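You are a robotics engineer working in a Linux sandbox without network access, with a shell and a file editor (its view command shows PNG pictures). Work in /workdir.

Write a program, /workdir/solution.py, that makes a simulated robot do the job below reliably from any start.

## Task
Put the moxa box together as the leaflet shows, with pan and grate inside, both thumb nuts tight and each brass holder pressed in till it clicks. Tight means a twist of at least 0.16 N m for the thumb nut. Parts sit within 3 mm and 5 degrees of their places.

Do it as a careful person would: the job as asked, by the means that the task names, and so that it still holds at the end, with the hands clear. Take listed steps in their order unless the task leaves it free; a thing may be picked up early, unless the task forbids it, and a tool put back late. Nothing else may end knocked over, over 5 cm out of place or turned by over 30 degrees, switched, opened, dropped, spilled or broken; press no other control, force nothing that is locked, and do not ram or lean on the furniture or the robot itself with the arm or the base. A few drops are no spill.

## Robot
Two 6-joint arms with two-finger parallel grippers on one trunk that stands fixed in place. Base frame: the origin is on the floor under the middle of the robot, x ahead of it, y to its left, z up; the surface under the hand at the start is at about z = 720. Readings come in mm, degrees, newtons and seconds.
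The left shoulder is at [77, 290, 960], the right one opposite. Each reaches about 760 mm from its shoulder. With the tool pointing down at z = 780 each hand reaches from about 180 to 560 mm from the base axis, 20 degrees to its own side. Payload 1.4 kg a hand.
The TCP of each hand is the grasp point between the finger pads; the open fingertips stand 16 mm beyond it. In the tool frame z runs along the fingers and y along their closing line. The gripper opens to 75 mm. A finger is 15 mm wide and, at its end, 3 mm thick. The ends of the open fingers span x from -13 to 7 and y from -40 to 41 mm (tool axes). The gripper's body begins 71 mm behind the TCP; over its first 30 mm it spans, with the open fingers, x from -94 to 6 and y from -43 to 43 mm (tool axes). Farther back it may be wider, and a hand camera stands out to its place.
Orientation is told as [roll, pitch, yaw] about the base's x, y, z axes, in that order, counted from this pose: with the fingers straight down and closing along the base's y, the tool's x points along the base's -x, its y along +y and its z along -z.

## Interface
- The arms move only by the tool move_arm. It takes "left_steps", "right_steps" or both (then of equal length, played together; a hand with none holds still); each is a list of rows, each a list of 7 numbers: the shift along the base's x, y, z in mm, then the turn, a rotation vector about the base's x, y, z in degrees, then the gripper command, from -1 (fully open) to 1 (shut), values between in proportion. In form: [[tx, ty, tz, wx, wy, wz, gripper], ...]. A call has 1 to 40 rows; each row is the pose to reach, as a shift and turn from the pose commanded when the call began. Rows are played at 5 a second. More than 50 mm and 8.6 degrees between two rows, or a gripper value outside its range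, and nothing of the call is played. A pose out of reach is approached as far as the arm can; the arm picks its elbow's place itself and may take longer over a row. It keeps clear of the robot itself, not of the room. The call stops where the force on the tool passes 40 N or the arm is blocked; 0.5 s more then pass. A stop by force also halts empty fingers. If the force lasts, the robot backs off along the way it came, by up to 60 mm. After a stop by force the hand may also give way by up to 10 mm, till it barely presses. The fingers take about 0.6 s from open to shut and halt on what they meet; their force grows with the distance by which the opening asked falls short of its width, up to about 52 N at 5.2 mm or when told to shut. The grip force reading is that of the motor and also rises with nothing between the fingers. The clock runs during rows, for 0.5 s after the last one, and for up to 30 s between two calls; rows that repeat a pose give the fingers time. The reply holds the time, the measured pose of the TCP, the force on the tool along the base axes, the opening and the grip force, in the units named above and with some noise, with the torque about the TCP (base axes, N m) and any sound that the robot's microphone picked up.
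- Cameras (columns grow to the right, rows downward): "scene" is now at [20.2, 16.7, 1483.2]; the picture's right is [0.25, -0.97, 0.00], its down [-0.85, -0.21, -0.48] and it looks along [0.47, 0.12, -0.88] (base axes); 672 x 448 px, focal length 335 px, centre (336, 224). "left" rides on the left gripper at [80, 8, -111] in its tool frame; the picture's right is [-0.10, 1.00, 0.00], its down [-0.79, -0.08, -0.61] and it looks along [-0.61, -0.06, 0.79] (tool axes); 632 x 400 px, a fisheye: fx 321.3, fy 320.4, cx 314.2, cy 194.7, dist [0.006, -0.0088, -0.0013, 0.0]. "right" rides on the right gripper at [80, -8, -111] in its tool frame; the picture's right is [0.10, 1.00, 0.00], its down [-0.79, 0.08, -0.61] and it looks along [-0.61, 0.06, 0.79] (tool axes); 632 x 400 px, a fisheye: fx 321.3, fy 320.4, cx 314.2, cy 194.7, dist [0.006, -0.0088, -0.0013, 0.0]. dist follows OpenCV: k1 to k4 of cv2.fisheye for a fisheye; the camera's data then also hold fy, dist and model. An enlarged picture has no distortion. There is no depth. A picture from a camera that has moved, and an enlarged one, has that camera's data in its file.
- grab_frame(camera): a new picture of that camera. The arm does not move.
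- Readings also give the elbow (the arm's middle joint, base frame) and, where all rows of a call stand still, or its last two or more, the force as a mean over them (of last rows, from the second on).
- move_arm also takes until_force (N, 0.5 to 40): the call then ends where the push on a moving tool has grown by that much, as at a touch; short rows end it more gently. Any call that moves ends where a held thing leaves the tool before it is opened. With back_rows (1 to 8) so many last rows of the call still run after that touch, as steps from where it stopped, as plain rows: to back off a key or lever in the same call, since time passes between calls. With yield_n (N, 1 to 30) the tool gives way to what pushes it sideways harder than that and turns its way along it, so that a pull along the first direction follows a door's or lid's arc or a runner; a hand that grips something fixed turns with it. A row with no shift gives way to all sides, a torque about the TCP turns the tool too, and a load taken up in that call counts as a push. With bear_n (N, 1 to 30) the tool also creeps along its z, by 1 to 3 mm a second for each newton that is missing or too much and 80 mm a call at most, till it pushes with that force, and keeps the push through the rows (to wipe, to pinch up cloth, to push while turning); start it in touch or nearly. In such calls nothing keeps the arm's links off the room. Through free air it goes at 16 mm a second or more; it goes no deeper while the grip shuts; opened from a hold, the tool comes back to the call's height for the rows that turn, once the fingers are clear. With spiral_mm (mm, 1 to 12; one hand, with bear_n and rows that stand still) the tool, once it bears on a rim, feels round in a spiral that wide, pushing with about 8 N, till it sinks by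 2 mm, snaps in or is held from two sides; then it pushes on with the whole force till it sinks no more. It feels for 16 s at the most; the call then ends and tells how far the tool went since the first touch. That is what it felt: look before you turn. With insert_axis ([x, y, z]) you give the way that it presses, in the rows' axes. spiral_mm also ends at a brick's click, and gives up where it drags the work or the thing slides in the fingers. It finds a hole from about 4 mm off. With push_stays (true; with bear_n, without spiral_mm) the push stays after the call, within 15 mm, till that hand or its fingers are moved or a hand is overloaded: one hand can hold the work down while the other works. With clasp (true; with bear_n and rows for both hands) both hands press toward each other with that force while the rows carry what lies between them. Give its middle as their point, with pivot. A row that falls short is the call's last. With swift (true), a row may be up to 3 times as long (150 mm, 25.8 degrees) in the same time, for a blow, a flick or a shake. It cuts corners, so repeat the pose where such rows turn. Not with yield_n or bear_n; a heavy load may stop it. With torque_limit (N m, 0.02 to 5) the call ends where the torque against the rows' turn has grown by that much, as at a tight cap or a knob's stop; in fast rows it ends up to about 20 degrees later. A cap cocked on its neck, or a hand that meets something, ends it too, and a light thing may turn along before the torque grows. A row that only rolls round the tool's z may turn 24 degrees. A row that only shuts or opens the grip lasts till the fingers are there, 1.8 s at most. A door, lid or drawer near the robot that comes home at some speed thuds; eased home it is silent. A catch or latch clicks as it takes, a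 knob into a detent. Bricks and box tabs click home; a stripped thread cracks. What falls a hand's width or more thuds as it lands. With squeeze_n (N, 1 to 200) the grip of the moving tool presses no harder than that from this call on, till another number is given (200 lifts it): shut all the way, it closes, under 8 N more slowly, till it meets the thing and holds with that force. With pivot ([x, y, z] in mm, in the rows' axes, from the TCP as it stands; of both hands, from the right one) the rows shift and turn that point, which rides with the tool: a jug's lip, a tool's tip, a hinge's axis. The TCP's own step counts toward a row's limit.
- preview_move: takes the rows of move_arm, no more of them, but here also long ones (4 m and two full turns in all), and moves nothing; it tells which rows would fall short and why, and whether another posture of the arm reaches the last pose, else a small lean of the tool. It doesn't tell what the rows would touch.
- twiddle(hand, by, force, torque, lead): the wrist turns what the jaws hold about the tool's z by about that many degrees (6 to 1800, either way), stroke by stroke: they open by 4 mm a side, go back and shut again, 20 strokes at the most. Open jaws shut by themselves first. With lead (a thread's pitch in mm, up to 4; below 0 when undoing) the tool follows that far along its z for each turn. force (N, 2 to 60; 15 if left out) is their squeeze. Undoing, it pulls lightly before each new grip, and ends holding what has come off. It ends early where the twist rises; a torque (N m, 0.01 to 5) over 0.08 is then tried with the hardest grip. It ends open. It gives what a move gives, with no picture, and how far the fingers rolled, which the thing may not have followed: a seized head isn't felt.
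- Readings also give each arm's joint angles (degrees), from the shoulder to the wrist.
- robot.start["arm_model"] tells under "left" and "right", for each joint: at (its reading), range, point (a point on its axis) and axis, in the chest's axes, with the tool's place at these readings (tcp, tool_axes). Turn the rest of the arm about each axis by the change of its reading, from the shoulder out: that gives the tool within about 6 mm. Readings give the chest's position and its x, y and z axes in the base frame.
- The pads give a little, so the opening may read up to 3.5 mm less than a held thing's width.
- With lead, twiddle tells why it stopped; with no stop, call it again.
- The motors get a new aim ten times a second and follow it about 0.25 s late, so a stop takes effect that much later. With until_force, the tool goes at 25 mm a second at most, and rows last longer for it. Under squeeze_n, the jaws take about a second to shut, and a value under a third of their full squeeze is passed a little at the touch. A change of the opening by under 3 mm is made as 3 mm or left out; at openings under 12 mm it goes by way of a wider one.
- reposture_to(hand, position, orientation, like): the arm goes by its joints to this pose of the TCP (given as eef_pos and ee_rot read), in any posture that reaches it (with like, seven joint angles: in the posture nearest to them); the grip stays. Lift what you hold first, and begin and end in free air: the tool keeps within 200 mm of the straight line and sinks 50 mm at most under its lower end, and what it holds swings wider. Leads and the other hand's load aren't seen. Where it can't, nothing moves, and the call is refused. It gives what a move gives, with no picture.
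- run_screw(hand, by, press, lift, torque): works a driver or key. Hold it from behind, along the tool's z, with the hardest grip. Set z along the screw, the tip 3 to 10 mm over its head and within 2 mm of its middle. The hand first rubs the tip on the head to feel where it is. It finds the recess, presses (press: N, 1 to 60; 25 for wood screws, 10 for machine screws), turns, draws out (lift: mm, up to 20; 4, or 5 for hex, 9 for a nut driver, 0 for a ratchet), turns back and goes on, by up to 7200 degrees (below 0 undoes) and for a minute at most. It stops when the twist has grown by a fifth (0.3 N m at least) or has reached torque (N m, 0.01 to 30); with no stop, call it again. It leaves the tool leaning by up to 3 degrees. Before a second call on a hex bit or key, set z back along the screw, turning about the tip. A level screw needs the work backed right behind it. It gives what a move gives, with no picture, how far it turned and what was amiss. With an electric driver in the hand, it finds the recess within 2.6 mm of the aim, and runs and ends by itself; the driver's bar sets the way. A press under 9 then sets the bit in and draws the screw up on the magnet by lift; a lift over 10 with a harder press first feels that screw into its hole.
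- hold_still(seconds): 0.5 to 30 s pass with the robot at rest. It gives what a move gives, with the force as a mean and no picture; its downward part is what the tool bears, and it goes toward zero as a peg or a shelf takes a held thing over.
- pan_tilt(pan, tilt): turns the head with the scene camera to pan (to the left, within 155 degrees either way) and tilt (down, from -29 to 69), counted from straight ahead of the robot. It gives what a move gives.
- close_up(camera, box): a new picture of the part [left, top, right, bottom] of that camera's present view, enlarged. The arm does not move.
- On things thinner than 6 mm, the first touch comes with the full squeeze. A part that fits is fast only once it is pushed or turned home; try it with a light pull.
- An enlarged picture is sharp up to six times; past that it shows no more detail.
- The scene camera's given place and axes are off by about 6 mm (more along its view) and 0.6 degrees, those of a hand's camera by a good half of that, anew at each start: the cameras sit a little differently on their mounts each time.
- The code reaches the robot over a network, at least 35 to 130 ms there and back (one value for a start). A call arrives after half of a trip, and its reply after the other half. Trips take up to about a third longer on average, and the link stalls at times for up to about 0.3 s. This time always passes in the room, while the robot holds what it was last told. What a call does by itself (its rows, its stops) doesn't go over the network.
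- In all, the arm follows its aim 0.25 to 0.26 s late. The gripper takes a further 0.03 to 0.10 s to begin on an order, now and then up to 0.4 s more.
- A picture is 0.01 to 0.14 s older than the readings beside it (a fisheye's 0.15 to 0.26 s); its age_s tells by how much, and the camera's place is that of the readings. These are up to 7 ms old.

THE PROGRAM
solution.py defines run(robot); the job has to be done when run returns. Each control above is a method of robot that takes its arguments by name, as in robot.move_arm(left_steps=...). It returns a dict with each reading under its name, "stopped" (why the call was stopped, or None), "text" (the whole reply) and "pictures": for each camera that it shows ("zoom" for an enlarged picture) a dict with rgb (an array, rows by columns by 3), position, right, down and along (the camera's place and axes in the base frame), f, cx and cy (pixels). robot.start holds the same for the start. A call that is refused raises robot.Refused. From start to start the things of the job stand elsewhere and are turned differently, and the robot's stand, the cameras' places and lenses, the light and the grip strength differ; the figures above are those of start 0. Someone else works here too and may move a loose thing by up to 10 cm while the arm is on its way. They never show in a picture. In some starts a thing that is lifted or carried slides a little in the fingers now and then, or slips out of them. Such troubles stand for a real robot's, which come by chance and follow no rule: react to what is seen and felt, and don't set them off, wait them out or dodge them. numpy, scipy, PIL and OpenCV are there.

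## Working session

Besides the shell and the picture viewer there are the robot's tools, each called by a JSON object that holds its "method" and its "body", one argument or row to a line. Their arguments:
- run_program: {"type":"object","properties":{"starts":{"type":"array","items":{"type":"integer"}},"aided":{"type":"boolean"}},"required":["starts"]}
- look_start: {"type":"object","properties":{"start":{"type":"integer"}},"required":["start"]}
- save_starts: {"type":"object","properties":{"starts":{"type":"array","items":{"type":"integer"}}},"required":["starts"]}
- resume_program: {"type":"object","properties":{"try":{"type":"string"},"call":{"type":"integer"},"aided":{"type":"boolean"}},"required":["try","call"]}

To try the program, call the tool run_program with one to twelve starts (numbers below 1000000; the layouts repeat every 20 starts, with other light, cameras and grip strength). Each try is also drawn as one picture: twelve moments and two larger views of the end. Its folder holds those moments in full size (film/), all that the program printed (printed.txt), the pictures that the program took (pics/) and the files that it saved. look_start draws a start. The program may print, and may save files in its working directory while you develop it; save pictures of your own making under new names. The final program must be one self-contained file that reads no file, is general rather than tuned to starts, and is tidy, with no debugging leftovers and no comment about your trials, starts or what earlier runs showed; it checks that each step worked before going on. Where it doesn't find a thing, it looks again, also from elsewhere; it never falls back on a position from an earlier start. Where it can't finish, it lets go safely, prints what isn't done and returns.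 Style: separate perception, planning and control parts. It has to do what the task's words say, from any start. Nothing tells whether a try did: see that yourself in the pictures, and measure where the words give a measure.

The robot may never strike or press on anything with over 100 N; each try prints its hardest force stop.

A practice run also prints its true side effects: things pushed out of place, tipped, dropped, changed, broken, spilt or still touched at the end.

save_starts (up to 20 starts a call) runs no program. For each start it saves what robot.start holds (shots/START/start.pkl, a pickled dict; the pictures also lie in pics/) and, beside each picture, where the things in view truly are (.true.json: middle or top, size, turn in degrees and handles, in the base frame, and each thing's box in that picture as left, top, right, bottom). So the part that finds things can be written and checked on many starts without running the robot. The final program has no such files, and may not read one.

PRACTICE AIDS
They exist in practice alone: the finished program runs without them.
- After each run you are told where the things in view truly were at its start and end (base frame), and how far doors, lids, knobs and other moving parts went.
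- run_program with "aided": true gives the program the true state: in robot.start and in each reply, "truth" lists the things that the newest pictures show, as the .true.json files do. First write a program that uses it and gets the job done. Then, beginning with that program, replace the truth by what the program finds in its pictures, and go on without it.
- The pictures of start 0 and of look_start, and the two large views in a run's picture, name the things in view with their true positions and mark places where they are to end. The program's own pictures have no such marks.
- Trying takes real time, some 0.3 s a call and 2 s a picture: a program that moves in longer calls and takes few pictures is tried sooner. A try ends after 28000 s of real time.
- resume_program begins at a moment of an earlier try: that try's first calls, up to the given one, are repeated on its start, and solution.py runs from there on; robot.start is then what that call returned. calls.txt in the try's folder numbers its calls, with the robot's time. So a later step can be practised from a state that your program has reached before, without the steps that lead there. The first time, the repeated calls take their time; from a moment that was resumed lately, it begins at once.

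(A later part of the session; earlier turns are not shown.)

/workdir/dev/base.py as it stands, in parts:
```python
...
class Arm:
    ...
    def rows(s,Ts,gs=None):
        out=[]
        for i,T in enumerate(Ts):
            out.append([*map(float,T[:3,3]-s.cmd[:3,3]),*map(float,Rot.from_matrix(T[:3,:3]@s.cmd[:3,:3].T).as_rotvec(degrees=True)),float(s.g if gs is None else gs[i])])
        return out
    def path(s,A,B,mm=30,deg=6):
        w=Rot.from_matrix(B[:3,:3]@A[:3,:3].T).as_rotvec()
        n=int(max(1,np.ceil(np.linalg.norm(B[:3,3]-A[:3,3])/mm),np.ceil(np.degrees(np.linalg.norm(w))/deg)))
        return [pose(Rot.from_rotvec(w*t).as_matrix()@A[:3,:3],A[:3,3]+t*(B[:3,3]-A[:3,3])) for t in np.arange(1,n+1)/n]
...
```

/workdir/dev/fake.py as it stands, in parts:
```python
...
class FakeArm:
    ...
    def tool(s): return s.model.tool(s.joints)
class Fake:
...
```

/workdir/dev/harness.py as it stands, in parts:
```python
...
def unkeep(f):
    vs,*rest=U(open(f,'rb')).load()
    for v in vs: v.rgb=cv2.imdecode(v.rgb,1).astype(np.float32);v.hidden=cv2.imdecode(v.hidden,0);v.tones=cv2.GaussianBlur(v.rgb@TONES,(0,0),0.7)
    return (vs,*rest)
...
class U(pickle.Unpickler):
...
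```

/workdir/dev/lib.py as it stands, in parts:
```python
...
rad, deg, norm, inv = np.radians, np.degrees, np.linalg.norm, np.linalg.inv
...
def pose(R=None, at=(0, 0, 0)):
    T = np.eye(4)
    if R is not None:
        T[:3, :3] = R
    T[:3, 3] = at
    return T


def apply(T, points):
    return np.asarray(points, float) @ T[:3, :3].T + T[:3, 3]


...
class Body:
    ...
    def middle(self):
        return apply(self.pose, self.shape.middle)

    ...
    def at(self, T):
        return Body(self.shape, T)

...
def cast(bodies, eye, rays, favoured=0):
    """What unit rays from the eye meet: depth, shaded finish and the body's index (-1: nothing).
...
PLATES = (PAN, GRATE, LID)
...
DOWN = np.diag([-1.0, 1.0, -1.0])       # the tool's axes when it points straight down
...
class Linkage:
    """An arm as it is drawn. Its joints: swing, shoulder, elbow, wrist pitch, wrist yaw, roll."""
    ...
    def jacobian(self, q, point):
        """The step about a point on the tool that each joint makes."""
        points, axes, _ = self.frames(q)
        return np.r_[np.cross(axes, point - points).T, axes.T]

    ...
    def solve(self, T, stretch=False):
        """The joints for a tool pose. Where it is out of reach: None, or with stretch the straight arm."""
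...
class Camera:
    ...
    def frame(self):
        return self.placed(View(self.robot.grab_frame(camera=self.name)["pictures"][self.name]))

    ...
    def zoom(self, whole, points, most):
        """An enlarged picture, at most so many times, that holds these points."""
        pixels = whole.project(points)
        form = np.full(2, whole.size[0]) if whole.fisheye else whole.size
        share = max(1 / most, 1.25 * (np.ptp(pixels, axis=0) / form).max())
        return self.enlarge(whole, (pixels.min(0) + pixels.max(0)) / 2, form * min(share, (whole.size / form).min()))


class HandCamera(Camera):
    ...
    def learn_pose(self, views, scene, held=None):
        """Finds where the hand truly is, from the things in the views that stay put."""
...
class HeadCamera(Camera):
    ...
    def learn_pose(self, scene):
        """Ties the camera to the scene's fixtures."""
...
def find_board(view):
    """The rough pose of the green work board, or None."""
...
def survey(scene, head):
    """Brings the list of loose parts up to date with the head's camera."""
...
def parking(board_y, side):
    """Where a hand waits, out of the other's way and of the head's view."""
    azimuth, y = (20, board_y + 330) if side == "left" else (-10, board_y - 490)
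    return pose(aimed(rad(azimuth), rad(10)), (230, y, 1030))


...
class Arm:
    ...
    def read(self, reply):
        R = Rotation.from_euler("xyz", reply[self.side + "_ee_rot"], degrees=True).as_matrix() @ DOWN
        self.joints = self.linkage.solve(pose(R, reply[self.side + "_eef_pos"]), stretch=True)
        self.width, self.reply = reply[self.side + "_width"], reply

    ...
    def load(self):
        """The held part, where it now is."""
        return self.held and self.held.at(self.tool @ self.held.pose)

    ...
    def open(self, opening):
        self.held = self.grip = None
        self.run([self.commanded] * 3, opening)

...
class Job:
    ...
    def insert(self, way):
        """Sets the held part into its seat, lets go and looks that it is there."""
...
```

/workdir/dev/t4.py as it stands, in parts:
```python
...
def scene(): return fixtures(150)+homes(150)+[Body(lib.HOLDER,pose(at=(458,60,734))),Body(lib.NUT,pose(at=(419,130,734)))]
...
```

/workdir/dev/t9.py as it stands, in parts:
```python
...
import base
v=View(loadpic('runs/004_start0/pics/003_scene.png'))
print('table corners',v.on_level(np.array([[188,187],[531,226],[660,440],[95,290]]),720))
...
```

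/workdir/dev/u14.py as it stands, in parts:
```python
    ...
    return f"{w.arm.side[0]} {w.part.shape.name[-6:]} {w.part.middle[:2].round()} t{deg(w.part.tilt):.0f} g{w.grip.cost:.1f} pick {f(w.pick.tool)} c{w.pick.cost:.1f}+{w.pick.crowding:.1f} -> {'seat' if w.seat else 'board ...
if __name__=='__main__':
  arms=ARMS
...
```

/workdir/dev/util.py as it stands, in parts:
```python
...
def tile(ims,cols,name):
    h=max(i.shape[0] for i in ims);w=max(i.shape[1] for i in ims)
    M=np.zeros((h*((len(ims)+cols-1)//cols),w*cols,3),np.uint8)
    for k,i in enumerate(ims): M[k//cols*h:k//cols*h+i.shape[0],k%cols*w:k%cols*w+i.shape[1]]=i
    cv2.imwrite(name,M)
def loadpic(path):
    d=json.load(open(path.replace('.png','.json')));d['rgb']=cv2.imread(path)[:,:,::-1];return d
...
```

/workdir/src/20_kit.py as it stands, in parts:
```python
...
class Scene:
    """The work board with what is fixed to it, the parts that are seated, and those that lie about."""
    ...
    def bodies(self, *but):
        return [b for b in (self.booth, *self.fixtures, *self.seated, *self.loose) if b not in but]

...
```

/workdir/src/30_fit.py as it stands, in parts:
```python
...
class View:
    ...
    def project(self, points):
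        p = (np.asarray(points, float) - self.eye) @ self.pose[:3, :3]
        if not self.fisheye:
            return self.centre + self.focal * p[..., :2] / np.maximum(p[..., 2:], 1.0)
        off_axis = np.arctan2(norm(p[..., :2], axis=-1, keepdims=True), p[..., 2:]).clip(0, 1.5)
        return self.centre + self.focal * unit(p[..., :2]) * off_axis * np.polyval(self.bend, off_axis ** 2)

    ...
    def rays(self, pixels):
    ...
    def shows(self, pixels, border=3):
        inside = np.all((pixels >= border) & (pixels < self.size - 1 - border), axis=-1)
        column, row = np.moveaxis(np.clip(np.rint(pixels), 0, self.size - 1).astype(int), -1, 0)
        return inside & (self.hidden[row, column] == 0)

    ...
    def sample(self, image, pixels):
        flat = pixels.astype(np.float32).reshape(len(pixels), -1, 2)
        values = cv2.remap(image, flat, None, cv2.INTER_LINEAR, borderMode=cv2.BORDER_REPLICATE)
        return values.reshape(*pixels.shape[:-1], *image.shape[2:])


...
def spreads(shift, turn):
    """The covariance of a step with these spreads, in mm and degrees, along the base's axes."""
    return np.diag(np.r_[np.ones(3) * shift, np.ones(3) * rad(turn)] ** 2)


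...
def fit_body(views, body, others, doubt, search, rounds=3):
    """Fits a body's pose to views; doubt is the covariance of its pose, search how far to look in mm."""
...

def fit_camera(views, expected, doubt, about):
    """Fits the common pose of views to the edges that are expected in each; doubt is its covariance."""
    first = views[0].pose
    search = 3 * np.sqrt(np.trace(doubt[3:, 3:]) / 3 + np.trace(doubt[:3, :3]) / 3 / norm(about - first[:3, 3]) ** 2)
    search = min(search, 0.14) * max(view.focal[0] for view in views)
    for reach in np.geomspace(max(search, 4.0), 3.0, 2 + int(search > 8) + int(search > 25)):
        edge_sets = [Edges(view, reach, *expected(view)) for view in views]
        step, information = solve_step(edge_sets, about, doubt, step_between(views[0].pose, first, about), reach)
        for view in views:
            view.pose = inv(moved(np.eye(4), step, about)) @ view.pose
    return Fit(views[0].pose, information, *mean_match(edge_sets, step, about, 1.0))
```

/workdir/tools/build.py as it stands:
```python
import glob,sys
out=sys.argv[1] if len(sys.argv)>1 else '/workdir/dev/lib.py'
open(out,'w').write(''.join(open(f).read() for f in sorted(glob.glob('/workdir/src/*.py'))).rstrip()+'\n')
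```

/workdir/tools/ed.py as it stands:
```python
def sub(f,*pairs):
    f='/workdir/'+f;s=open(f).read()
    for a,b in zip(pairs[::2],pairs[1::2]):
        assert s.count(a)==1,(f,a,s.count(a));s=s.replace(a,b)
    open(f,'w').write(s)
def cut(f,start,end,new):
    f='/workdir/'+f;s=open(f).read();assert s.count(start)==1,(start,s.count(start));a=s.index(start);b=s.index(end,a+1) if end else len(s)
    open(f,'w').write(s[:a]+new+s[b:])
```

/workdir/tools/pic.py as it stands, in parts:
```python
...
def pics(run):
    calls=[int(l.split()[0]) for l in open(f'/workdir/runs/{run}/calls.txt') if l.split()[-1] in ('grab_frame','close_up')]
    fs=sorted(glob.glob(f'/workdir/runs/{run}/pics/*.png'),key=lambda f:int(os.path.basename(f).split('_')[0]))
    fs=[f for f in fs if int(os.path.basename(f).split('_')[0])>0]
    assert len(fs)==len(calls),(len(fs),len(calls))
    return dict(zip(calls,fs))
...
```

```bash
cd /workdir && python3 - <<'E'
import sys; sys.path.insert(0,'tools')
from ed import *
sub('src/30_fit.py','''def fit_camera(views''','''def unlikeness(rgb, looks):
    """How far colours are from finishes; brightness counts little, since it changes with light and shade."""
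    r, g, b = (np.log(rgb + 12) - np.log(looks[:, :3] + 12)).T
    return np.sqrt(((r + g + b) / 2.1) ** 2 + ((r - b) / 0.25) ** 2 + ((g - (r + b) / 2) / 0.1) ** 2)


def filling(view, body, others):
    """The share of a body's outline in which the picture's colours are more its own than those behind it."""
    corners = view.project(body.skin)
    pixels = np.stack(np.meshgrid(*np.linspace(corners.min(0), corners.max(0), 30).T), -1).reshape(-1, 2)
    pixels = pixels[view.shows(pixels)]
    _, own, index = cast([body, *others], view.eye, view.rays(pixels), 1)
    pixels, own = pixels[index == 0], own[index == 0]
    behind = cast(others, view.eye, view.rays(pixels))[1]
    telling = unlikeness(own[:, :3], behind) > 0.7
    if telling.sum() < 10:
        return 0.5
    rgb = view.sample(cv2.blur(view.rgb, (3, 3)), pixels[telling])
    return np.mean(unlikeness(rgb, own[telling]) < unlikeness(rgb, behind[telling]))


def fit_camera(views''')
E
python3 tools/build.py; cat > dev/u22.py <<'E'
import sys,glob; sys.path.insert(0,'/workdir/dev')
import harness as H
from util import *
import collections
res=collections.defaultdict(list)
for f in sorted(glob.glob('/workdir/runs/0[23][06-9]*/fits/*find*')):
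    try: views,body,others,args,tr=H.unkeep(f)
    except Exception as e: continue
    if body.shape in PLATES or not tr: continue
    fit=fit_body(views,body,others,spreads(3,4),5);b=body.at(fit.pose);real=norm(tr[0]-b.middle)<8
    if fit.match<.3: continue
    s=filling(views[0],b,others);res[b.shape.name,real].append(s)
    if not real or s<.7: print(f[14:],b.shape.name,real,'m%.2f n%.0f tilt%.0f fill %.2f'%(fit.match,fit.count,deg(b.tilt),s))
for k,v in res.items(): print(k,len(v),np.percentile(v,[0,5,25,50,100]).round(2))
E
python3 dev/u22.py
```

```text
026_start111/fits/0588_70_find.pkl moxa stick True m0.71 n185 tilt0 fill 0.64
026_start111/fits/0615_74_find.pkl moxa stick True m0.83 n168 tilt0 fill 0.62
026_start157/fits/0639_93_find.pkl brass holder True m0.85 n139 tilt0 fill 0.68
026_start157/fits/0727_104_find.pkl brass holder True m0.90 n117 tilt82 fill 0.67
026_start178/fits/0395_35_find.pkl brass holder True m0.92 n123 tilt81 fill 0.68
026_start178/fits/0430_41_find.pkl brass holder True m0.80 n138 tilt180 fill 0.55
026_start33/fits/0481_50_find.pkl moxa stick True m0.80 n202 tilt0 fill 0.69
026_start33/fits/0537_58_find.pkl moxa stick True m0.77 n161 tilt0 fill 0.70
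026_start33/fits/0565_62_find.pkl moxa stick True m0.87 n181 tilt0 fill 0.45
027_start24/fits/0534_40_find.pkl brass holder True m0.83 n26 tilt2 fill 0.12
027_start28/fits/0431_36_find.pkl brass holder False m0.86 n139 tilt82 fill 0.83
027_start29/fits/0539_59_find.pkl moxa stick True m0.85 n166 tilt0 fill 0.50
027_start36/fits/0364_31_find.pkl brass holder True m0.93 n84 tilt0 fill 0.67
027_start36/fits/0394_35_find.pkl brass holder True m0.82 n139 tilt0 fill 0.67
027_start39/fits/0384_35_find.pkl brass holder True m0.84 n125 tilt0 fill 0.69
027_start39/fits/0441_43_find.pkl moxa stick True m0.81 n189 tilt0 fill 0.63
027_start39/fits/0468_47_find.pkl moxa stick True m0.82 n167 tilt0 fill 0.50
027_start39/fits/0495_51_find.pkl moxa stick True m0.88 n158 tilt0 fill 0.46
027_start39/fits/0521_55_find.pkl moxa stick True m0.82 n173 tilt0 fill 0.52
029_start15/fits/0545_72_find.pkl brass holder True m0.81 n131 tilt0 fill 0.69
029_start15/fits/0676_105_find.pkl brass holder True m0.81 n134 tilt0 fill 0.69
029_start15/fits/0898_145_find.pkl brass holder True m0.84 n137 tilt0 fill 0.69
029_start7/fits/0240_13_find.pkl thumb nut False m0.74 n44 tilt7 fill 0.05
029_start7/fits/0541_32_find.pkl brass holder False m0.35 n112 tilt86 fill 0.64
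029_start7/fits/0647_34_find.pkl brass holder False m0.40 n110 tilt11 fill 0.59
029_start9/fits/0526_42_find.pkl brass holder True m0.84 n124 tilt0 fill 0.68
029_start9/fits/0550_43_find.pkl brass holder True m0.62 n148 tilt82 fill 0.65
030_start5/fits/0646_45_find.pkl brass holder True m0.86 n130 tilt0 fill 0.65
030_start5/fits/0672_46_find.pkl brass holder False m0.89 n18 tilt72 fill 0.12
030_start5/fits/0707_47_find.pkl brass holder True m0.77 n129 tilt0 fill 0.65
030_start5/fits/0871_54_find.pkl brass holder True m0.38 n163 tilt176 fill 0.69
030_start7/fits/0645_96_find.pkl brass holder True m0.68 n107 tilt38 fill 0.66
030_start7/fits/1024_143_find.pkl brass holder True m0.83 n116 tilt40 fill 0.68
030_start7/fits/1158_176_find.pkl brass holder True m0.67 n130 tilt38 fill 0.60
030_start9/fits/0757_114_find.pkl brass holder True m0.30 n133 tilt84 fill 0.35
030_start9/fits/0812_118_find.pkl brass holder True m0.85 n132 tilt44 fill 0.59
('thumb nut', np.True_) 79 [0.9  0.96 0.98 0.99 1.  ]
('brass holder', np.True_) 150 [0.12 0.66 0.73 0.79 0.93]
('moxa stick', np.True_) 113 [0.45 0.63 0.84 0.93 1.  ]
('brass holder', np.False_) 4 [0.12 0.19 0.47 0.61 0.83]
('thumb nut', np.False_) 1 [0.05 0.05 0.05 0.05 0.05]
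```

```bash
cd /workdir && cat > dev/replay.py <<'E'
"""offline head survey on the pictures of an earlier run"""
from fake import *
sys.path.insert(0,'/workdir/tools');from pic import pics
import u14
def replay(run,call,filled,y0=150):
    m=pics(run);c=min(k for k in m if k>=call and m[k].endswith('scene.png'))
    lg={'frame':loadpic(m[c]),'tiles':[]}
    while m.get(c+1,'').endswith('zoom.png'): c+=1;lg['tiles'].append((None,loadpic(m[c])))
    R=Fake(lg);arms=[]
    for a in u14.ARMS:
        a.joints=a.linkage.solve(parking(y0,a.side));a.tool=a.linkage.tool(a.joints);arms.append(a)
    head=HeadCamera(R,arms);sc=Scene(find_board(head.frame()))
    for i in filled: sc.seats[i].fast=i>4;sc.put(sc.seats[i])
    head.learn_pose(sc);return sc,head
def logged():
    f=getattr(lib.sightings,'orig',lib.sightings)
    def g(scene,camera,whole,chart,shape):
        for m,b in f(scene,camera,whole,chart,shape):
            W=pose(at=(488,150,720))@inv(scene.pose)
            print('   ',shape.name,apply(W,b.middle).round(),'t%.0f m%.2f'%(deg(b.tilt),m),'fill %.2f'%filling(camera.zoom(whole,b.skin,6),b,scene.bodies()));yield m,b
    g.orig=f;lib.sightings=g
CASES=[('030_start5',205,[1,2,3],'nut on lid 553,209'),('030_start15',205,[1,2,3],'nut on lid'),('030_start9',458,[1,2,3],'nut on lid'),
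 ('030_start5',654,[1,2,3,4,5,6],'holder upright at 395,20; holes empty'),('030_start5',735,[1,2,3,4,5,6,7],'hole empty'),('030_start5',901,[1,2,3,4,5,6,7],'cocked 532,115 t39'),
 ('030_start9',609,[1,2,3,4,5,6],'cocked 534,190 t37'),('029_start15',906,[2,5,6,7],'cocked 535,112 t19'),
 ('030_start9',1278,[1,2,3,4,5,6,7,8,9,10,11],'stick on lid 560,118'),('030_start15',959,[1,2,3,4,5,6,7,8,9,10,11],'stick on lid 565,111'),('030_start5',1440,[1,2,3,4,5,6,7,9],'stick 491,-94')]
if __name__=='__main__':
    logged()
    for k in map(int,sys.argv[1:]) if sys.argv[1:] else range(len(CASES)):
        run,call,filled,what=CASES[k];print(k,run,call,what);sc,head=replay(run,call,filled);t=time.time();survey(sc,head)
        print('  =>',[f'{b.shape.name[-4:]}{b.middle.round()}t{deg(b.tilt):.0f}:{m:.2f}' for b,m in sc.loose.items() if m<SURE or b.middle[2]>790],len(sc.loose),'%.0fs'%(time.time()-t))
E
python3 dev/replay.py 2>&1 | grep -v " pan " | cut -c1-170
```

```text
0 030_start5 205 nut on lid 553,209
    brass holder [ 413. -185.  750.] t1 m0.80 fill 0.69
    brass holder [534.  -2. 750.] t1 m0.84 fill 0.56
    brass holder [ 300. -281.  736.] t1 m0.76 fill 0.60
    brass holder [ 296. -105.  737.] t176 m0.39 fill 0.30
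    brass holder [603. 110. 813.] t47 m0.43 fill 0.00
    brass holder [604. 190. 812.] t44 m0.38 fill 0.00
    brass holder [537. 189. 813.] t15 m0.21 fill 0.00
    brass holder [535. 111. 817.] t10 m0.28 fill 0.00
    brass holder [660. 120. 736.] t0 m0.03 fill 0.50
    brass holder [660. 208. 736.] t0 m0.03 fill 0.50
    thumb nut [ 450. -194.  748.] t45 m0.18 fill 0.01
    thumb nut [551. 214. 813.] t1 m0.50 fill 0.90
  => ['lder[601. 102. 813.]t47:0.43', ' nut[549. 206. 813.]t1:0.50'] 10 6s
1 030_start15 205 nut on lid
    brass holder [ 361. -253.  750.] t0 m0.79 fill 0.83
    brass holder [ 530. -215.  750.] t0 m0.85 fill 0.86
    brass holder [553.  12. 750.] t1 m0.79 fill 0.67
    brass holder [343.  62. 750.] t1 m0.56 fill 0.39
    brass holder [605. 109. 812.] t45 m0.32 fill 0.00
    brass holder [602. 189. 813.] t51 m0.40 fill 0.00
    brass holder [536. 190. 816.] t9 m0.32 fill 0.00
    brass holder [537. 111. 815.] t8 m0.26 fill 0.00
    brass holder [590. 102. 820.] t67 m0.11 fill 0.00
    brass holder [594. 179. 819.] t90 m0.13 fill 0.00
    thumb nut [ 341. -260.  749.] t57 m0.22 fill 0.09
    thumb nut [529. 216. 813.] t1 m0.51 fill 0.81
  => ['lder[326.  58. 750.]t1:0.56', ' nut[510. 214. 813.]t1:0.51'] 10 6s
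2 030_start9 458 nut on lid
    brass holder [ 426. -272.  750.] t0 m0.78 fill 0.66
    brass holder [455.  67. 750.] t1 m0.64 fill 0.56
    brass holder [ 341. -156.  750.] t1 m0.46 fill 0.43
    brass holder [383. -15. 750.] t0 m0.44 fill 0.46
    brass holder [605. 110. 809.] t50 m0.38 fill 0.00
    brass holder [605. 190. 809.] t50 m0.37 fill 0.00
    brass holder [537. 191. 815.] t8 m0.27 fill 0.00
    brass holder [536. 111. 816.] t6 m0.28 fill 0.00
    brass holder [644. 117. 758.] t0 m0.03 fill 0.50
    brass holder [658. 208. 736.] t0 m0.03 fill 0.50
    thumb nut [630. 256. 743.] t0 m0.32 fill 0.92
  => ['tick[476. -58. 779.]t0:0.61', 'tick[ 476. -121.  779.]t0:0.63', 'tick[ 476. -184.  779.]t1:0.61', 'lder[453.  65. 750.]t1:0.64', 'lder[ 338. -158.  750.]t1:0.46', 
3 030_start5 654 holder upright at 395,20; holes empty
    brass holder [394.  28. 750.] t1 m0.62 fill 0.48
    brass holder [ 291. -103.  736.] t1 m0.65 fill 0.37
    brass holder [536. 193. 815.] t10 m0.24 fill 0.00
    brass holder [535. 113. 810.] t26 m0.21 fill 0.00
  => ['lder[392.  20. 750.]t1:0.62'] 7 3s
4 030_start5 735 hole empty
    brass holder [ 291. -103.  736.] t1 m0.65 fill 0.37
  => [] 6 1s
5 030_start5 901 cocked 532,115 t39
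    brass holder [531. 116. 812.] t39 m0.75 fill 0.47
  => ['lder[529. 108. 812.]t39:0.75'] 6 1s
6 030_start9 609 cocked 534,190 t37
    brass holder [ 426. -271.  750.] t0 m0.78 fill 0.64
    brass holder [533. 193. 809.] t42 m0.34 fill 0.43
    brass holder [535. 111. 815.] t10 m0.27 fill 0.00
    brass holder [517. 195. 820.] t1 m0.27 fill 0.35
  => ['tick[476. -58. 779.]t0:0.65', 'tick[ 476. -121.  779.]t0:0.64', 'tick[ 476. -184.  779.]t1:0.61', 'lder[532. 190. 809.]t42:0.34'] 7 3s
7 029_start15 906 cocked 535,112 t19
    grate [393. 501. 742.] t0 m0.93 fill 0.90
    brass holder [537. 113. 810.] t18 m0.81 fill 0.67
    thumb nut [554.  69. 813.] t1 m0.47 fill 0.63
    thumb nut [560. 216. 813.] t1 m0.49 fill 0.76
  => ['lder[519. 111. 810.]t18:0.81', ' nut[541. 214. 813.]t1:0.49', ' nut[537.  67. 813.]t1:0.47'] 9 3s
8 030_start9 1278 stick on lid 560,118
    moxa stick [560. 119. 813.] t90 m0.44 fill 0.98
    moxa stick [560. 119. 813.] t90 m0.44 fill 0.98
  => ['tick[558. 116. 813.]t90:0.44'] 2 2s
9 030_start15 959 stick on lid 565,111
    moxa stick [565. 112. 813.] t90 m0.41 fill 0.86
    moxa stick [564. 112. 814.] t90 m0.42 fill 0.87
  => ['tick[546. 109. 814.]t90:0.42'] 2 2s
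10 030_start5 1440 stick 491,-94
    brass holder [538. 115. 810.] t38 m0.78 fill 0.47
    moxa stick [ 360. -374.  728.] t90 m0.52 fill 0.82
    moxa stick [ 360. -374.  729.] t90 m0.55 fill 0.86
    moxa stick [513. -83. 747.] t75 m0.57 fill 0.93
    moxa stick [472. -42. 770.] t81 m0.10 fill 0.29
    moxa stick [644. 203. 788.] t177 m0.55 fill 0.89
  => ['lder[537. 108. 810.]t38:0.78', 'tick[512. -90. 747.]t75:0.57', 'tick[ 359. -381.  729.]t90:0.55', 'tick[642. 196. 788.]t177:0.55'] 5 4s
```

```bash
cd /workdir && cat > dev/u23.py <<'E'
from replay import *
ims=[]
for k in map(int,sys.argv[1:]):
    run,call,filled,what=CASES[k];sc,head=replay(run,call,filled);w=head.frame()
    v=head.zoom(w,np.vstack([sc.box.skin,sc.box.skin+100*UP]),4);ims.append(v.rgb[:,:,::-1].astype(np.uint8))
tile(ims,2,'v/m.png')
E
python3 dev/u23.py 2 8 9 6
```

```text
(no output)
```

View /workdir/v/m.png

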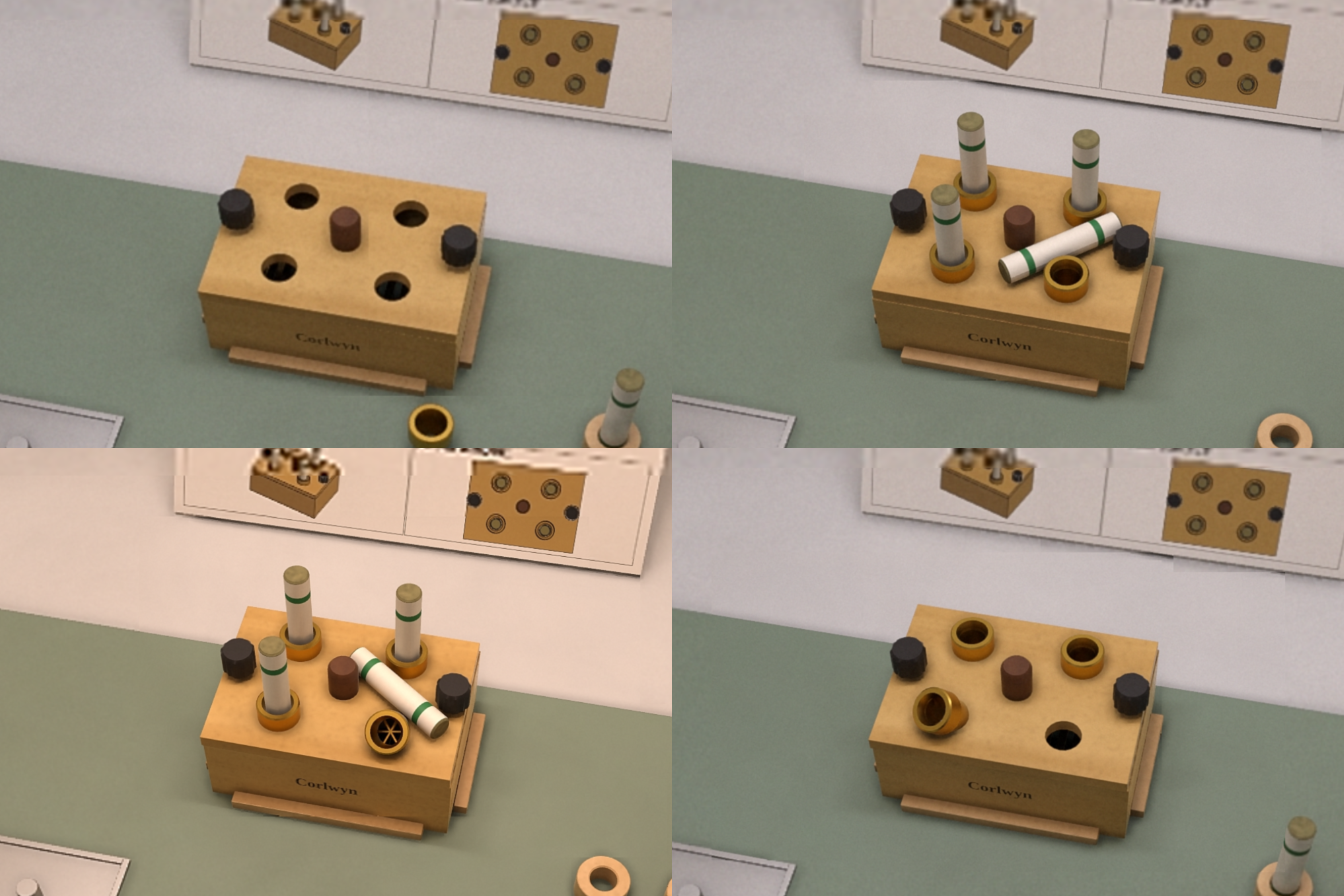

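```bash
cd /workdir && awk -F'[][ ]' '$2>=689 && $2<=726' runs/030_start15/printed.txt | grep -v "pose True" | cut -c1-170; sed -n '/^70[4-9] /,/^720 /p' runs/030_start15/calls.log | grep -v "^#" | cut -c1-230
```

```text
[689 t1001] survey 6 []
[689 t1001] PLAN l holder [349. 208.] t82 g0.3 pick az-90 ln-32 c0.1+0.2 -> seat az-15 ln50 c0.0+1.0 bend102
[692 t1009] find brass holder OK m0.91 n126 moved [ 0.4  0.5 -0.1] [-0.4  0.2 -0.1] err[ 0.4  0.8 -0.8] tilt 81.3/81 yaw -188.6/-160.0
[693 t1013] settle [-0.1 -0.3  0.6] [ 0.  -0.   0.1] lag [-0.1  0.3  0.1 -0.2  0.2 -0.1]
[699 t1026] held brass holder OK m0.66 n57 moved [-1.   0.4 -0.3] [ 0.6  0.9 -0.1] err[0. 2. 1.] tilt 0.4/1 yaw -107.4/-38.0
[700 t1026] held brass holder OK m0.58 n166 moved [ 3.3 -1.4 -1.9] [ 1.8  4.2 -1.7] err[ 3.5  0.5 -0.6] tilt 4.9/1 yaw -109.1/-38.0
[703 t1036] settle [-0.8 -0.   0.3] [-0.   0.1 -0.1] lag [ 0.2  0.3  0.2  0.2 -0.3 -0.1]
[706 t1040] lower short 0.5 [-2.9  0.6]
[712 t1061] press True 27.5
[717 t1066] seated brass holder OK m0.63 n101 moved [0.6 0.9 1.7] [-0.  -0.2  0. ] err[-0.3 -0.1  0.7] tilt 0.2/0 yaw -90.2/-24.0
[719 t1071] FILLED brass holder
[726 t1071] survey 5 []
[726 t1071] PLAN l  stick [462. -57.] t0 g0.1 pick az-30 ln30 c0.0+0.3 -> seat az-15 ln30 c0.0+0.5 bend43
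704 t1037.9 left 6 {} [523.3, 109.9, 841.8] [0.5, -58.3, -18.2] F [-0.1, 0.0, 0.2] M [-0.02, 0.02, 0.02] w 27.5 59.6 
705 t1039.7 left 6 {} [524.2, 109.7, 831.7] [0.4, -58.7, -18.1] F [-1.0, -1.1, 1.6] M [0.08, 0.14, 0.08] w 27.5 60.3 
706 t1040.4 left 1 {} [524.4, 109.8, 831.2] [0.4, -58.8, -18.1] F [-1.5, -0.8, 1.3] M [0.04, 0.13, -0.01] w 27.5 59.6 
707 t1044.4 left 17 {} [524.5, 108.4, 831.0] [0.4, -58.8, -18.1] F [0.6, -0.8, 1.8] M [0.05, 0.18, 0.04] w 27.5 60.0 
708 t1049.0 left 20 {} [525.2, 110.1, 830.8] [0.5, -59.1, -18.3] F [0.1, 0.4, 1.0] M [0.06, 0.17, 0.02] w 27.5 59.7 
709 t1054.1 left 23 {} [524.9, 109.7, 830.9] [0.4, -59.5, -18.1] F [-0.8, 1.2, 2.2] M [0.08, 0.11, 0.0] w 27.5 60.3 
710 t1057.5 left 25 {} [525.0, 108.3, 831.1] [0.6, -60.5, -18.6] F [-1.7, 1.9, 2.9] M [0.04, 0.08, 0.0] w 27.5 59.3 stopped in row 15 (left hand): the arm was blocked; the commanded pose is now the measured one stops so far: 1 sto
711 t1059.1 left 5 {} [524.8, 109.1, 830.4] [0.9, -58.2, -18.9] F [3.6, -1.0, -0.2] M [0.0, -0.06, 0.0] w 27.5 59.5  stops so far: 1
712 t1060.7 left 5 {} [526.4, 109.6, 828.6] [0.2, -57.3, -17.9] F [-2.1, 0.6, 5.4] M [0.06, -0.01, 0.06] w 27.5 59.8  stops so far: 1
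713 t1061.6 left 2 {} [527.5, 109.3, 829.0] [0.2, -55.8, -18.1] F [-3.0, 1.0, 4.1] M [0.01, -0.01, 0.04] w 27.5 59.7  stops so far: 1
714 t1063.0 left 3 {} [528.3, 109.1, 826.5] [0.4, -55.7, -18.1] F [1.0, 0.1, 3.0] M [0.05, 0.01, 0.01] w 38.6 0.1  stops so far: 1
715 t1065.5 left 10 {} [517.0, 112.7, 843.4] [0.5, -49.9, -18.6] F [-0.6, -0.3, -0.9] M [-0.02, -0.03, 0.01] w 38.6 0.0  stops so far: 1
716 grab_frame {'camera': 'left'}
717 close_up {'camera': 'left', 'box': [202, 14, 413, 225]}
718 t1070.3 left 19 {} [240.5, 491.8, 1011.6] [0.0, -6.8, 16.3] F [0.4, -0.2, -0.9] M [0.0, -0.02, 0.02] w 38.6 0.0  stops so far: 1
719 reposture_to {'hand': 'left', 'position': [251.71799807040995, 488.0138073047166, 1033.6826700844579], 'orientation': [0.2881754918827653, -12.52661373937262, 16.56319150278759], 'like': [-44.3, 1.4, 0.0, 95.2, 77.4, 86.8, -27
720 grab_frame {'camera': 'scene'}
```

```bash
cd /workdir && cat > dev/presses.py <<'E'
import sys,glob,re
for d in sorted(sum((glob.glob(f'/workdir/runs/{r}_*') for r in sys.argv[1:]),[])):
    L=open(d+'/calls.log').read().split('\n');out=[]
    for i,l in enumerate(L):
        if l.startswith('# press'):
            j=i-1;calls=[]
            while not L[j].startswith('#'): calls.append(L[j]);j-=1
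            calls=calls[::-1]
            rot=[float(x) for x in re.findall(r'\[([^\]]*)\]',calls[0])[1].split(',')]
            snap=[k for k,c in enumerate(calls) if 'snap' in c or 'click' in c]
            out.append(f"{calls[0].split()[2][0]}{-rot[1]:.0f}:{'s'+str(snap[0]+1) if snap else l.split()[2].upper()}{'b' if any('blocked' in c for c in calls) else ''}")
    print(d.split('/')[-1],*out)
E
python3 dev/presses.py 025 026 027 029 030
```

```text
025_start0 l31:s1 l50:s1 l51:s1 l50:s1
025_start1 r57:s1 l28:s1 r58:s1 r67:s1
025_start13
025_start2 l35:s1 l46:s1 l24:s1 l25:s1
026_start111 l32:s1 l32:s2 l37:s1 l36:s1
026_start132 l53:s1 l28:s1 r57:s1 l23:s1
026_start157 r48:s1 l35:s1 r39:s2 r48:s1
026_start178 r58:s2 l70:s1 l49:s1 l55:s1
026_start33 l30:s1 l25:s1 r55:s1 l50:s1
026_start43 l31:s1 l26:s1 l30:s1 l46:s3
026_start66 l28:s1 l24:s1 l28:s1 l48:s1
026_start90 l30:s1 l36:s1 r58:s2 l44:s1
027_start24 l56:s1 r56:s3b l54:s4b r31:s2
027_start25
027_start27 l59:s2 l56:s1 l11:s1 l20:s1
027_start28 l34:s1 l42:s1 r55:s1 l25:s1
027_start29 l32:s1 l27:s1 l27:s1 l56:FALSEb r56:s3
027_start34 l24:s1 l25:s1 l29:s1 l24:s1
027_start35 l32:s1 l38:s1 l53:s3 r53:s2
027_start36 l57:s2 l25:s1 l30:s1 r57:s2
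027_start37 r54:s1 l34:s1 r37:s1 r54:s4b
027_start39 l36:s1 l28:s2 l22:s2 l59:s1
029_start15 r54:s1 l28:s1 l53:s1
029_start5
029_start7 r57:s1 l31:s1 l51:s1
029_start9 l35:s1 l27:s1 l11:s1 r59:s1
030_start15 r55:s1 l56:s2 l60:s2 l59:TRUEb
030_start5 l55:FALSEb l36:s4 l56:FALSE l31:s3 l12:s1
030_start7 l34:s3 l32:s1 l50:s3 r38:s1
030_start9 l35:s3 l30:s3 r56:s4 r55:s4
```

```bash
cd /workdir && cat > dev/u24.py <<'E'
import sys,glob; sys.path.insert(0,'/workdir/dev')
import harness as H
from util import *
for f in sorted(glob.glob('/workdir/runs/027_*/ck_*_11.pkl')):
    job,_,_=H.U(open(f,'rb')).load()
    for a in job.arms: print(f[14:26],a.side,deg(a.model.state[6:10]).round(2),deg(np.sqrt(np.diag(a.model.covariance)[6:10])).round(2))
E
python3 dev/u24.py; ls runs/019_start1 runs/020_start1 runs/021_start1; grep -v "^#" runs/019_start1/calls.log | tail -32 | cut -c1-200
```

```text
027_start24/ left [ 0.03 -0.05  0.27  0.37] [0.01 0.04 0.08 0.18]
027_start24/ right [ 0.05 -0.02  0.1  -0.25] [0.01 0.04 0.1  0.21]
027_start27/ left [ 0.04 -0.12  0.25  0.02] [0.01 0.04 0.08 0.22]
027_start27/ right [ 0.05  0.06 -0.04 -0.08] [0.02 0.16 0.19 0.29]
027_start28/ left [ 0.04 -0.06  0.14  0.09] [0.01 0.04 0.1  0.23]
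027_start28/ right [ 0.03  0.18 -0.24  0.09] [0.02 0.07 0.17 0.29]
027_start29/ left [ 0.04 -0.04 -0.13 -0.21] [0.01 0.05 0.11 0.26]
027_start29/ right [ 0.06 -0.06  0.18 -0.02] [0.04 0.18 0.22 0.3 ]
027_start34/ left [ 0.04 -0.02 -0.08 -0.15] [0.01 0.05 0.14 0.24]
027_start34/ right [-0.01 -0.02 -0.14  0.  ] [0.06 0.23 0.28 0.3 ]
027_start35/ left [ 0.04 -0.06 -0.09 -0.16] [0.01 0.04 0.1  0.25]
027_start35/ right [ 0.06 -0.05  0.18  0.03] [0.02 0.14 0.16 0.29]
027_start36/ left [ 0.04  0.01  0.11 -0.28] [0.01 0.04 0.1  0.25]
027_start36/ right [ 0.05  0.02  0.15 -0.03] [0.03 0.13 0.2  0.29]
027_start37/ left [ 0.06 -0.08  0.24  0.34] [0.02 0.05 0.09 0.2 ]
027_start37/ right [ 0.05 -0.02  0.23  0.39] [0.02 0.04 0.08 0.21]
027_start39/ left [ 0.06 -0.08 -0.   -0.04] [0.01 0.05 0.1  0.25]
027_start39/ right [ 0.01  0.22  0.14 -0.01] [0.03 0.15 0.16 0.3 ]
runs/019_start1:
calls.log
calls.txt
ck_140_lowered.pkl
ck_194_lowered.pkl
ck_222_holders.pkl
film
film.png
fits
ov
pics
printed.txt
solution.py

runs/020_start1:
calls.log
calls.txt
film
film.png
pics
printed.txt
solution.py

runs/021_start1:
calls.log
calls.txt
film
film.png
pics
printed.txt
solution.py
191 t282.2 left 7 {} [590.7, 194.7, 835.4] [0.1, -58.3, -15.9] F [0.7, -1.2, 0.0] M [-0.01, 0.02, -0.01] w 27.7 51.4  stops so far: 4
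192 grab_frame {'camera': 'left'}
193 t284.0 left 5 {} [591.7, 195.4, 826.7] [0.1, -58.9, -15.9] F [-0.7, 0.4, 1.1] M [0.05, 0.04, -0.01] w 27.7 51.4  stops so far: 4
194 grab_frame {'camera': 'left'}
195 t285.5 left 4 {} [591.6, 195.2, 825.9] [0.6, -58.6, -16.3] F [0.9, -0.3, 3.4] M [0.03, 0.0, -0.03] w 27.7 50.5  stops so far: 4
196 grab_frame {'camera': 'left'}
197 t287.1 left 4 {} [591.3, 196.0, 824.7] [1.0, -58.2, -16.8] F [0.1, -0.8, 5.8] M [0.0, -0.03, -0.01] w 27.7 50.3  stops so far: 4
198 grab_frame {'camera': 'left'}
199 t288.6 left 4 {} [590.3, 195.9, 823.0] [1.0, -57.9, -16.7] F [0.2, -0.5, 7.6] M [-0.01, -0.05, -0.03] w 27.7 51.4  stops so far: 4
200 grab_frame {'camera': 'left'}
201 t290.1 left 4 {} [588.8, 195.6, 820.7] [1.1, -57.4, -16.9] F [-1.1, -0.2, 11.3] M [-0.05, -0.06, -0.03] w 27.7 51.0  stops so far: 4
202 grab_frame {'camera': 'left'}
203 t291.6 left 4 {} [588.3, 196.3, 819.6] [1.1, -57.3, -16.9] F [0.1, -0.2, 13.6] M [-0.08, -0.19, -0.03] w 27.7 51.0  stops so far: 4
204 grab_frame {'camera': 'left'}
205 t293.2 left 4 {} [586.2, 197.0, 815.7] [0.9, -56.4, -16.6] F [0.0, 1.0, 16.3] M [-0.11, -0.03, -0.02] w 27.7 50.9  heard: snap stops so far: 4
206 grab_frame {'camera': 'left'}
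207 t294.7 left 4 {} [585.4, 196.2, 814.6] [0.7, -56.1, -16.5] F [0.1, -1.0, 18.3] M [-0.1, -0.23, 0.02] w 27.7 50.7  stops so far: 4
208 grab_frame {'camera': 'left'}
209 t296.3 left 4 {} [583.7, 197.5, 808.9] [0.6, -55.5, -16.3] F [1.0, -0.3, 20.8] M [-0.11, -0.15, 0.0] w 27.7 50.7  stops so far: 4
210 grab_frame {'camera': 'left'}
211 t298.3 left 4 {} [592.6, 192.6, 823.3] [0.9, -59.9, -16.8] F [-7.8, 1.8, 8.6] M [-0.1, -0.1, -0.05] w 27.7 50.5 stopped in row 4 (left hand): the arm was blocked; the commanded pose is now the mea
212 grab_frame {'camera': 'left'}
213 t304.1 left 23 {} [593.7, 193.6, 819.9] [0.4, -57.3, -16.7] F [-11.2, 2.3, 10.7] M [-0.09, 0.0, -0.02] w 27.7 50.4 stopped in row 23 (left hand): the arm was blocked; the commanded pose is now the
214 grab_frame {'camera': 'left'}
215 t309.8 left 25 {} [591.7, 192.0, 819.2] [0.4, -57.0, -16.9] F [-9.9, 3.6, 8.1] M [-0.16, 0.2, -0.18] w 27.7 50.8 stopped in row 25 (left hand): the force on the tool passed its limit at 40 N (the 
216 grab_frame {'camera': 'left'}
217 t310.9 left 2 {} [592.9, 194.3, 821.2] [0.1, -56.6, -16.3] F [2.1, -1.1, 1.8] M [0.09, 0.12, 0.01] w 27.7 51.1  stops so far: 7, the hardest at 40 N
218 grab_frame {'camera': 'left'}
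219 t312.0 left 2 {} [593.6, 194.1, 820.9] [-0.1, -54.9, -16.2] F [-6.3, 0.4, 4.5] M [-0.12, -0.21, -0.01] w 27.7 51.4  stops so far: 7, the hardest at 40 N
220 t313.4 left 3 {} [592.2, 194.8, 819.7] [-0.2, -54.5, -16.1] F [-1.7, -0.3, 2.4] M [0.03, 0.0, -0.02] w 38.6 0.1  stops so far: 7, the hardest at 40 N
221 t316.0 left 10 {} [581.8, 197.0, 835.5] [-0.9, -49.1, -15.7] F [0.6, -1.1, -1.4] M [0.0, 0.02, -0.03] w 38.6 0.1  stops so far: 7, the hardest at 40 N
222 t320.4 left 18 {} [233.5, 482.2, 1011.9] [-0.1, -4.8, 19.7] F [-0.2, 0.2, -0.3] M [0.0, 0.03, 0.0] w 38.6 0.0  stops so far: 7, the hardest at 40 N
```

```bash
cd /workdir && cat > dev/u25.py <<'E'
import sys,re; sys.path.insert(0,'/workdir/dev')
from util import *
L=Linkage('left');rows=[]
for l in open('runs/019_start1/calls.log'):
    if l[0]=='#' or ' left ' not in l or ' F ' not in l: continue
    v=[np.array(eval(x)) for x in re.findall(r'\[[^\]]*\]',l)[:4]];n=int(l.split()[0])
    T=pose(Rotation.from_euler('xyz',v[1],degrees=True).as_matrix()@DOWN,v[0]);q=L.solve(T)
    tau=L.jacobian(q,v[0]).T@np.r_[v[2],v[3]*1000]/1000;rows.append((n,q,tau,v[2],v[3],l))
for a,b in ((139,166),(193,209)):
  r=[x for x in rows if a<=x[0]<=b]
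  for n,q,tau,F,M,l in r: print(n,'dq',deg(q-r[0][1]).round(2),'tau',tau.round(2),F,M,'snap' if 'snap' in l else '','STOP' if 'stopped' in l else '')
  print(deg(r[0][1]).round())
E
python3 dev/u25.py
```

```text
Traceback (most recent call last):
  File "/workdir/dev/u25.py", line 12, in <module>
    print(deg(r[0][1]).round())
              ~^^^
IndexError: list index out of range
```

```bash
cd /workdir && sed -i 's/((139,166),(193,209))/((193,209),)/' dev/u25.py && python3 dev/u25.py; head -3 runs/019_start1/calls.log | cut -c1-150; grep -n snap runs/019_start1/calls.log | cut -c1-60
```

```text
193 dq [0. 0. 0. 0. 0. 0.] tau [ 0.13 -0.42 -0.09 -0.03  0.04  0.05] [-0.7  0.4  1.1] [ 0.05  0.04 -0.01]  
195 dq [-0.12  0.09 -0.21  0.41  0.28  0.17] tau [-0.1  -1.89 -1.54 -0.76 -0.04  0.04] [ 0.9 -0.3  3.4] [ 0.03  0.   -0.03]  
197 dq [-0.05  0.18 -0.41  0.92  0.22  0.51] tau [-0.42 -3.08 -2.19 -1.11 -0.17 -0.02] [ 0.1 -0.8  5.8] [ 0.   -0.03 -0.01]  
199 dq [-0.13  0.28 -0.36  1.05  0.39  0.45] tau [-0.27 -4.04 -2.86 -1.46 -0.14  0.  ] [ 0.2 -0.5  7.6] [-0.01 -0.05 -0.03]  
201 dq [-0.2   0.4  -0.34  1.42  0.41  0.56] tau [-0.25 -5.79 -3.72 -1.91 -0.19 -0.03] [-1.1 -0.2 11.3] [-0.05 -0.06 -0.03]  
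203 dq [-0.13  0.47 -0.23  1.34  0.35  0.61] tau [-0.13 -7.27 -5.07 -2.64 -0.16 -0.01] [ 0.1 -0.2 13.6] [-0.08 -0.19 -0.03]  
205 dq [-0.12  0.71 -0.34  2.11  0.46  0.54] tau [ 0.51 -8.44 -5.71 -2.88 -0.01 -0.02] [ 0.   1.  16.3] [-0.11 -0.03 -0.02] snap 
207 dq [-0.2   0.78 -0.42  2.42  0.43  0.47] tau [-0.5  -9.72 -6.75 -3.48 -0.28 -0.08] [ 0.1 -1.  18.3] [-0.1  -0.23  0.02]  
209 dq [-0.1   1.38 -0.3   2.32  0.45  0.47] tau [ -0.05 -11.    -7.74  -3.93  -0.18  -0.05] [ 1.  -0.3 20.8] [-0.11 -0.15  0.  ]  
[-10.  38. 111. -28.  -5.   3.]
117 grab_frame {'camera': 'scene'}
118 close_up {'camera': 'scene', 'box': [70, 128, 294, 277]}
119 close_up {'camera': 'scene', 'box': [70, 249, 294, 398]}
53:153 t207.5 right 4 {} [587.6, 110.2, 813.6] [0.4, -54.4, 
126:205 t293.2 left 4 {} [586.2, 197.0, 815.7] [0.9, -56.4, 
```

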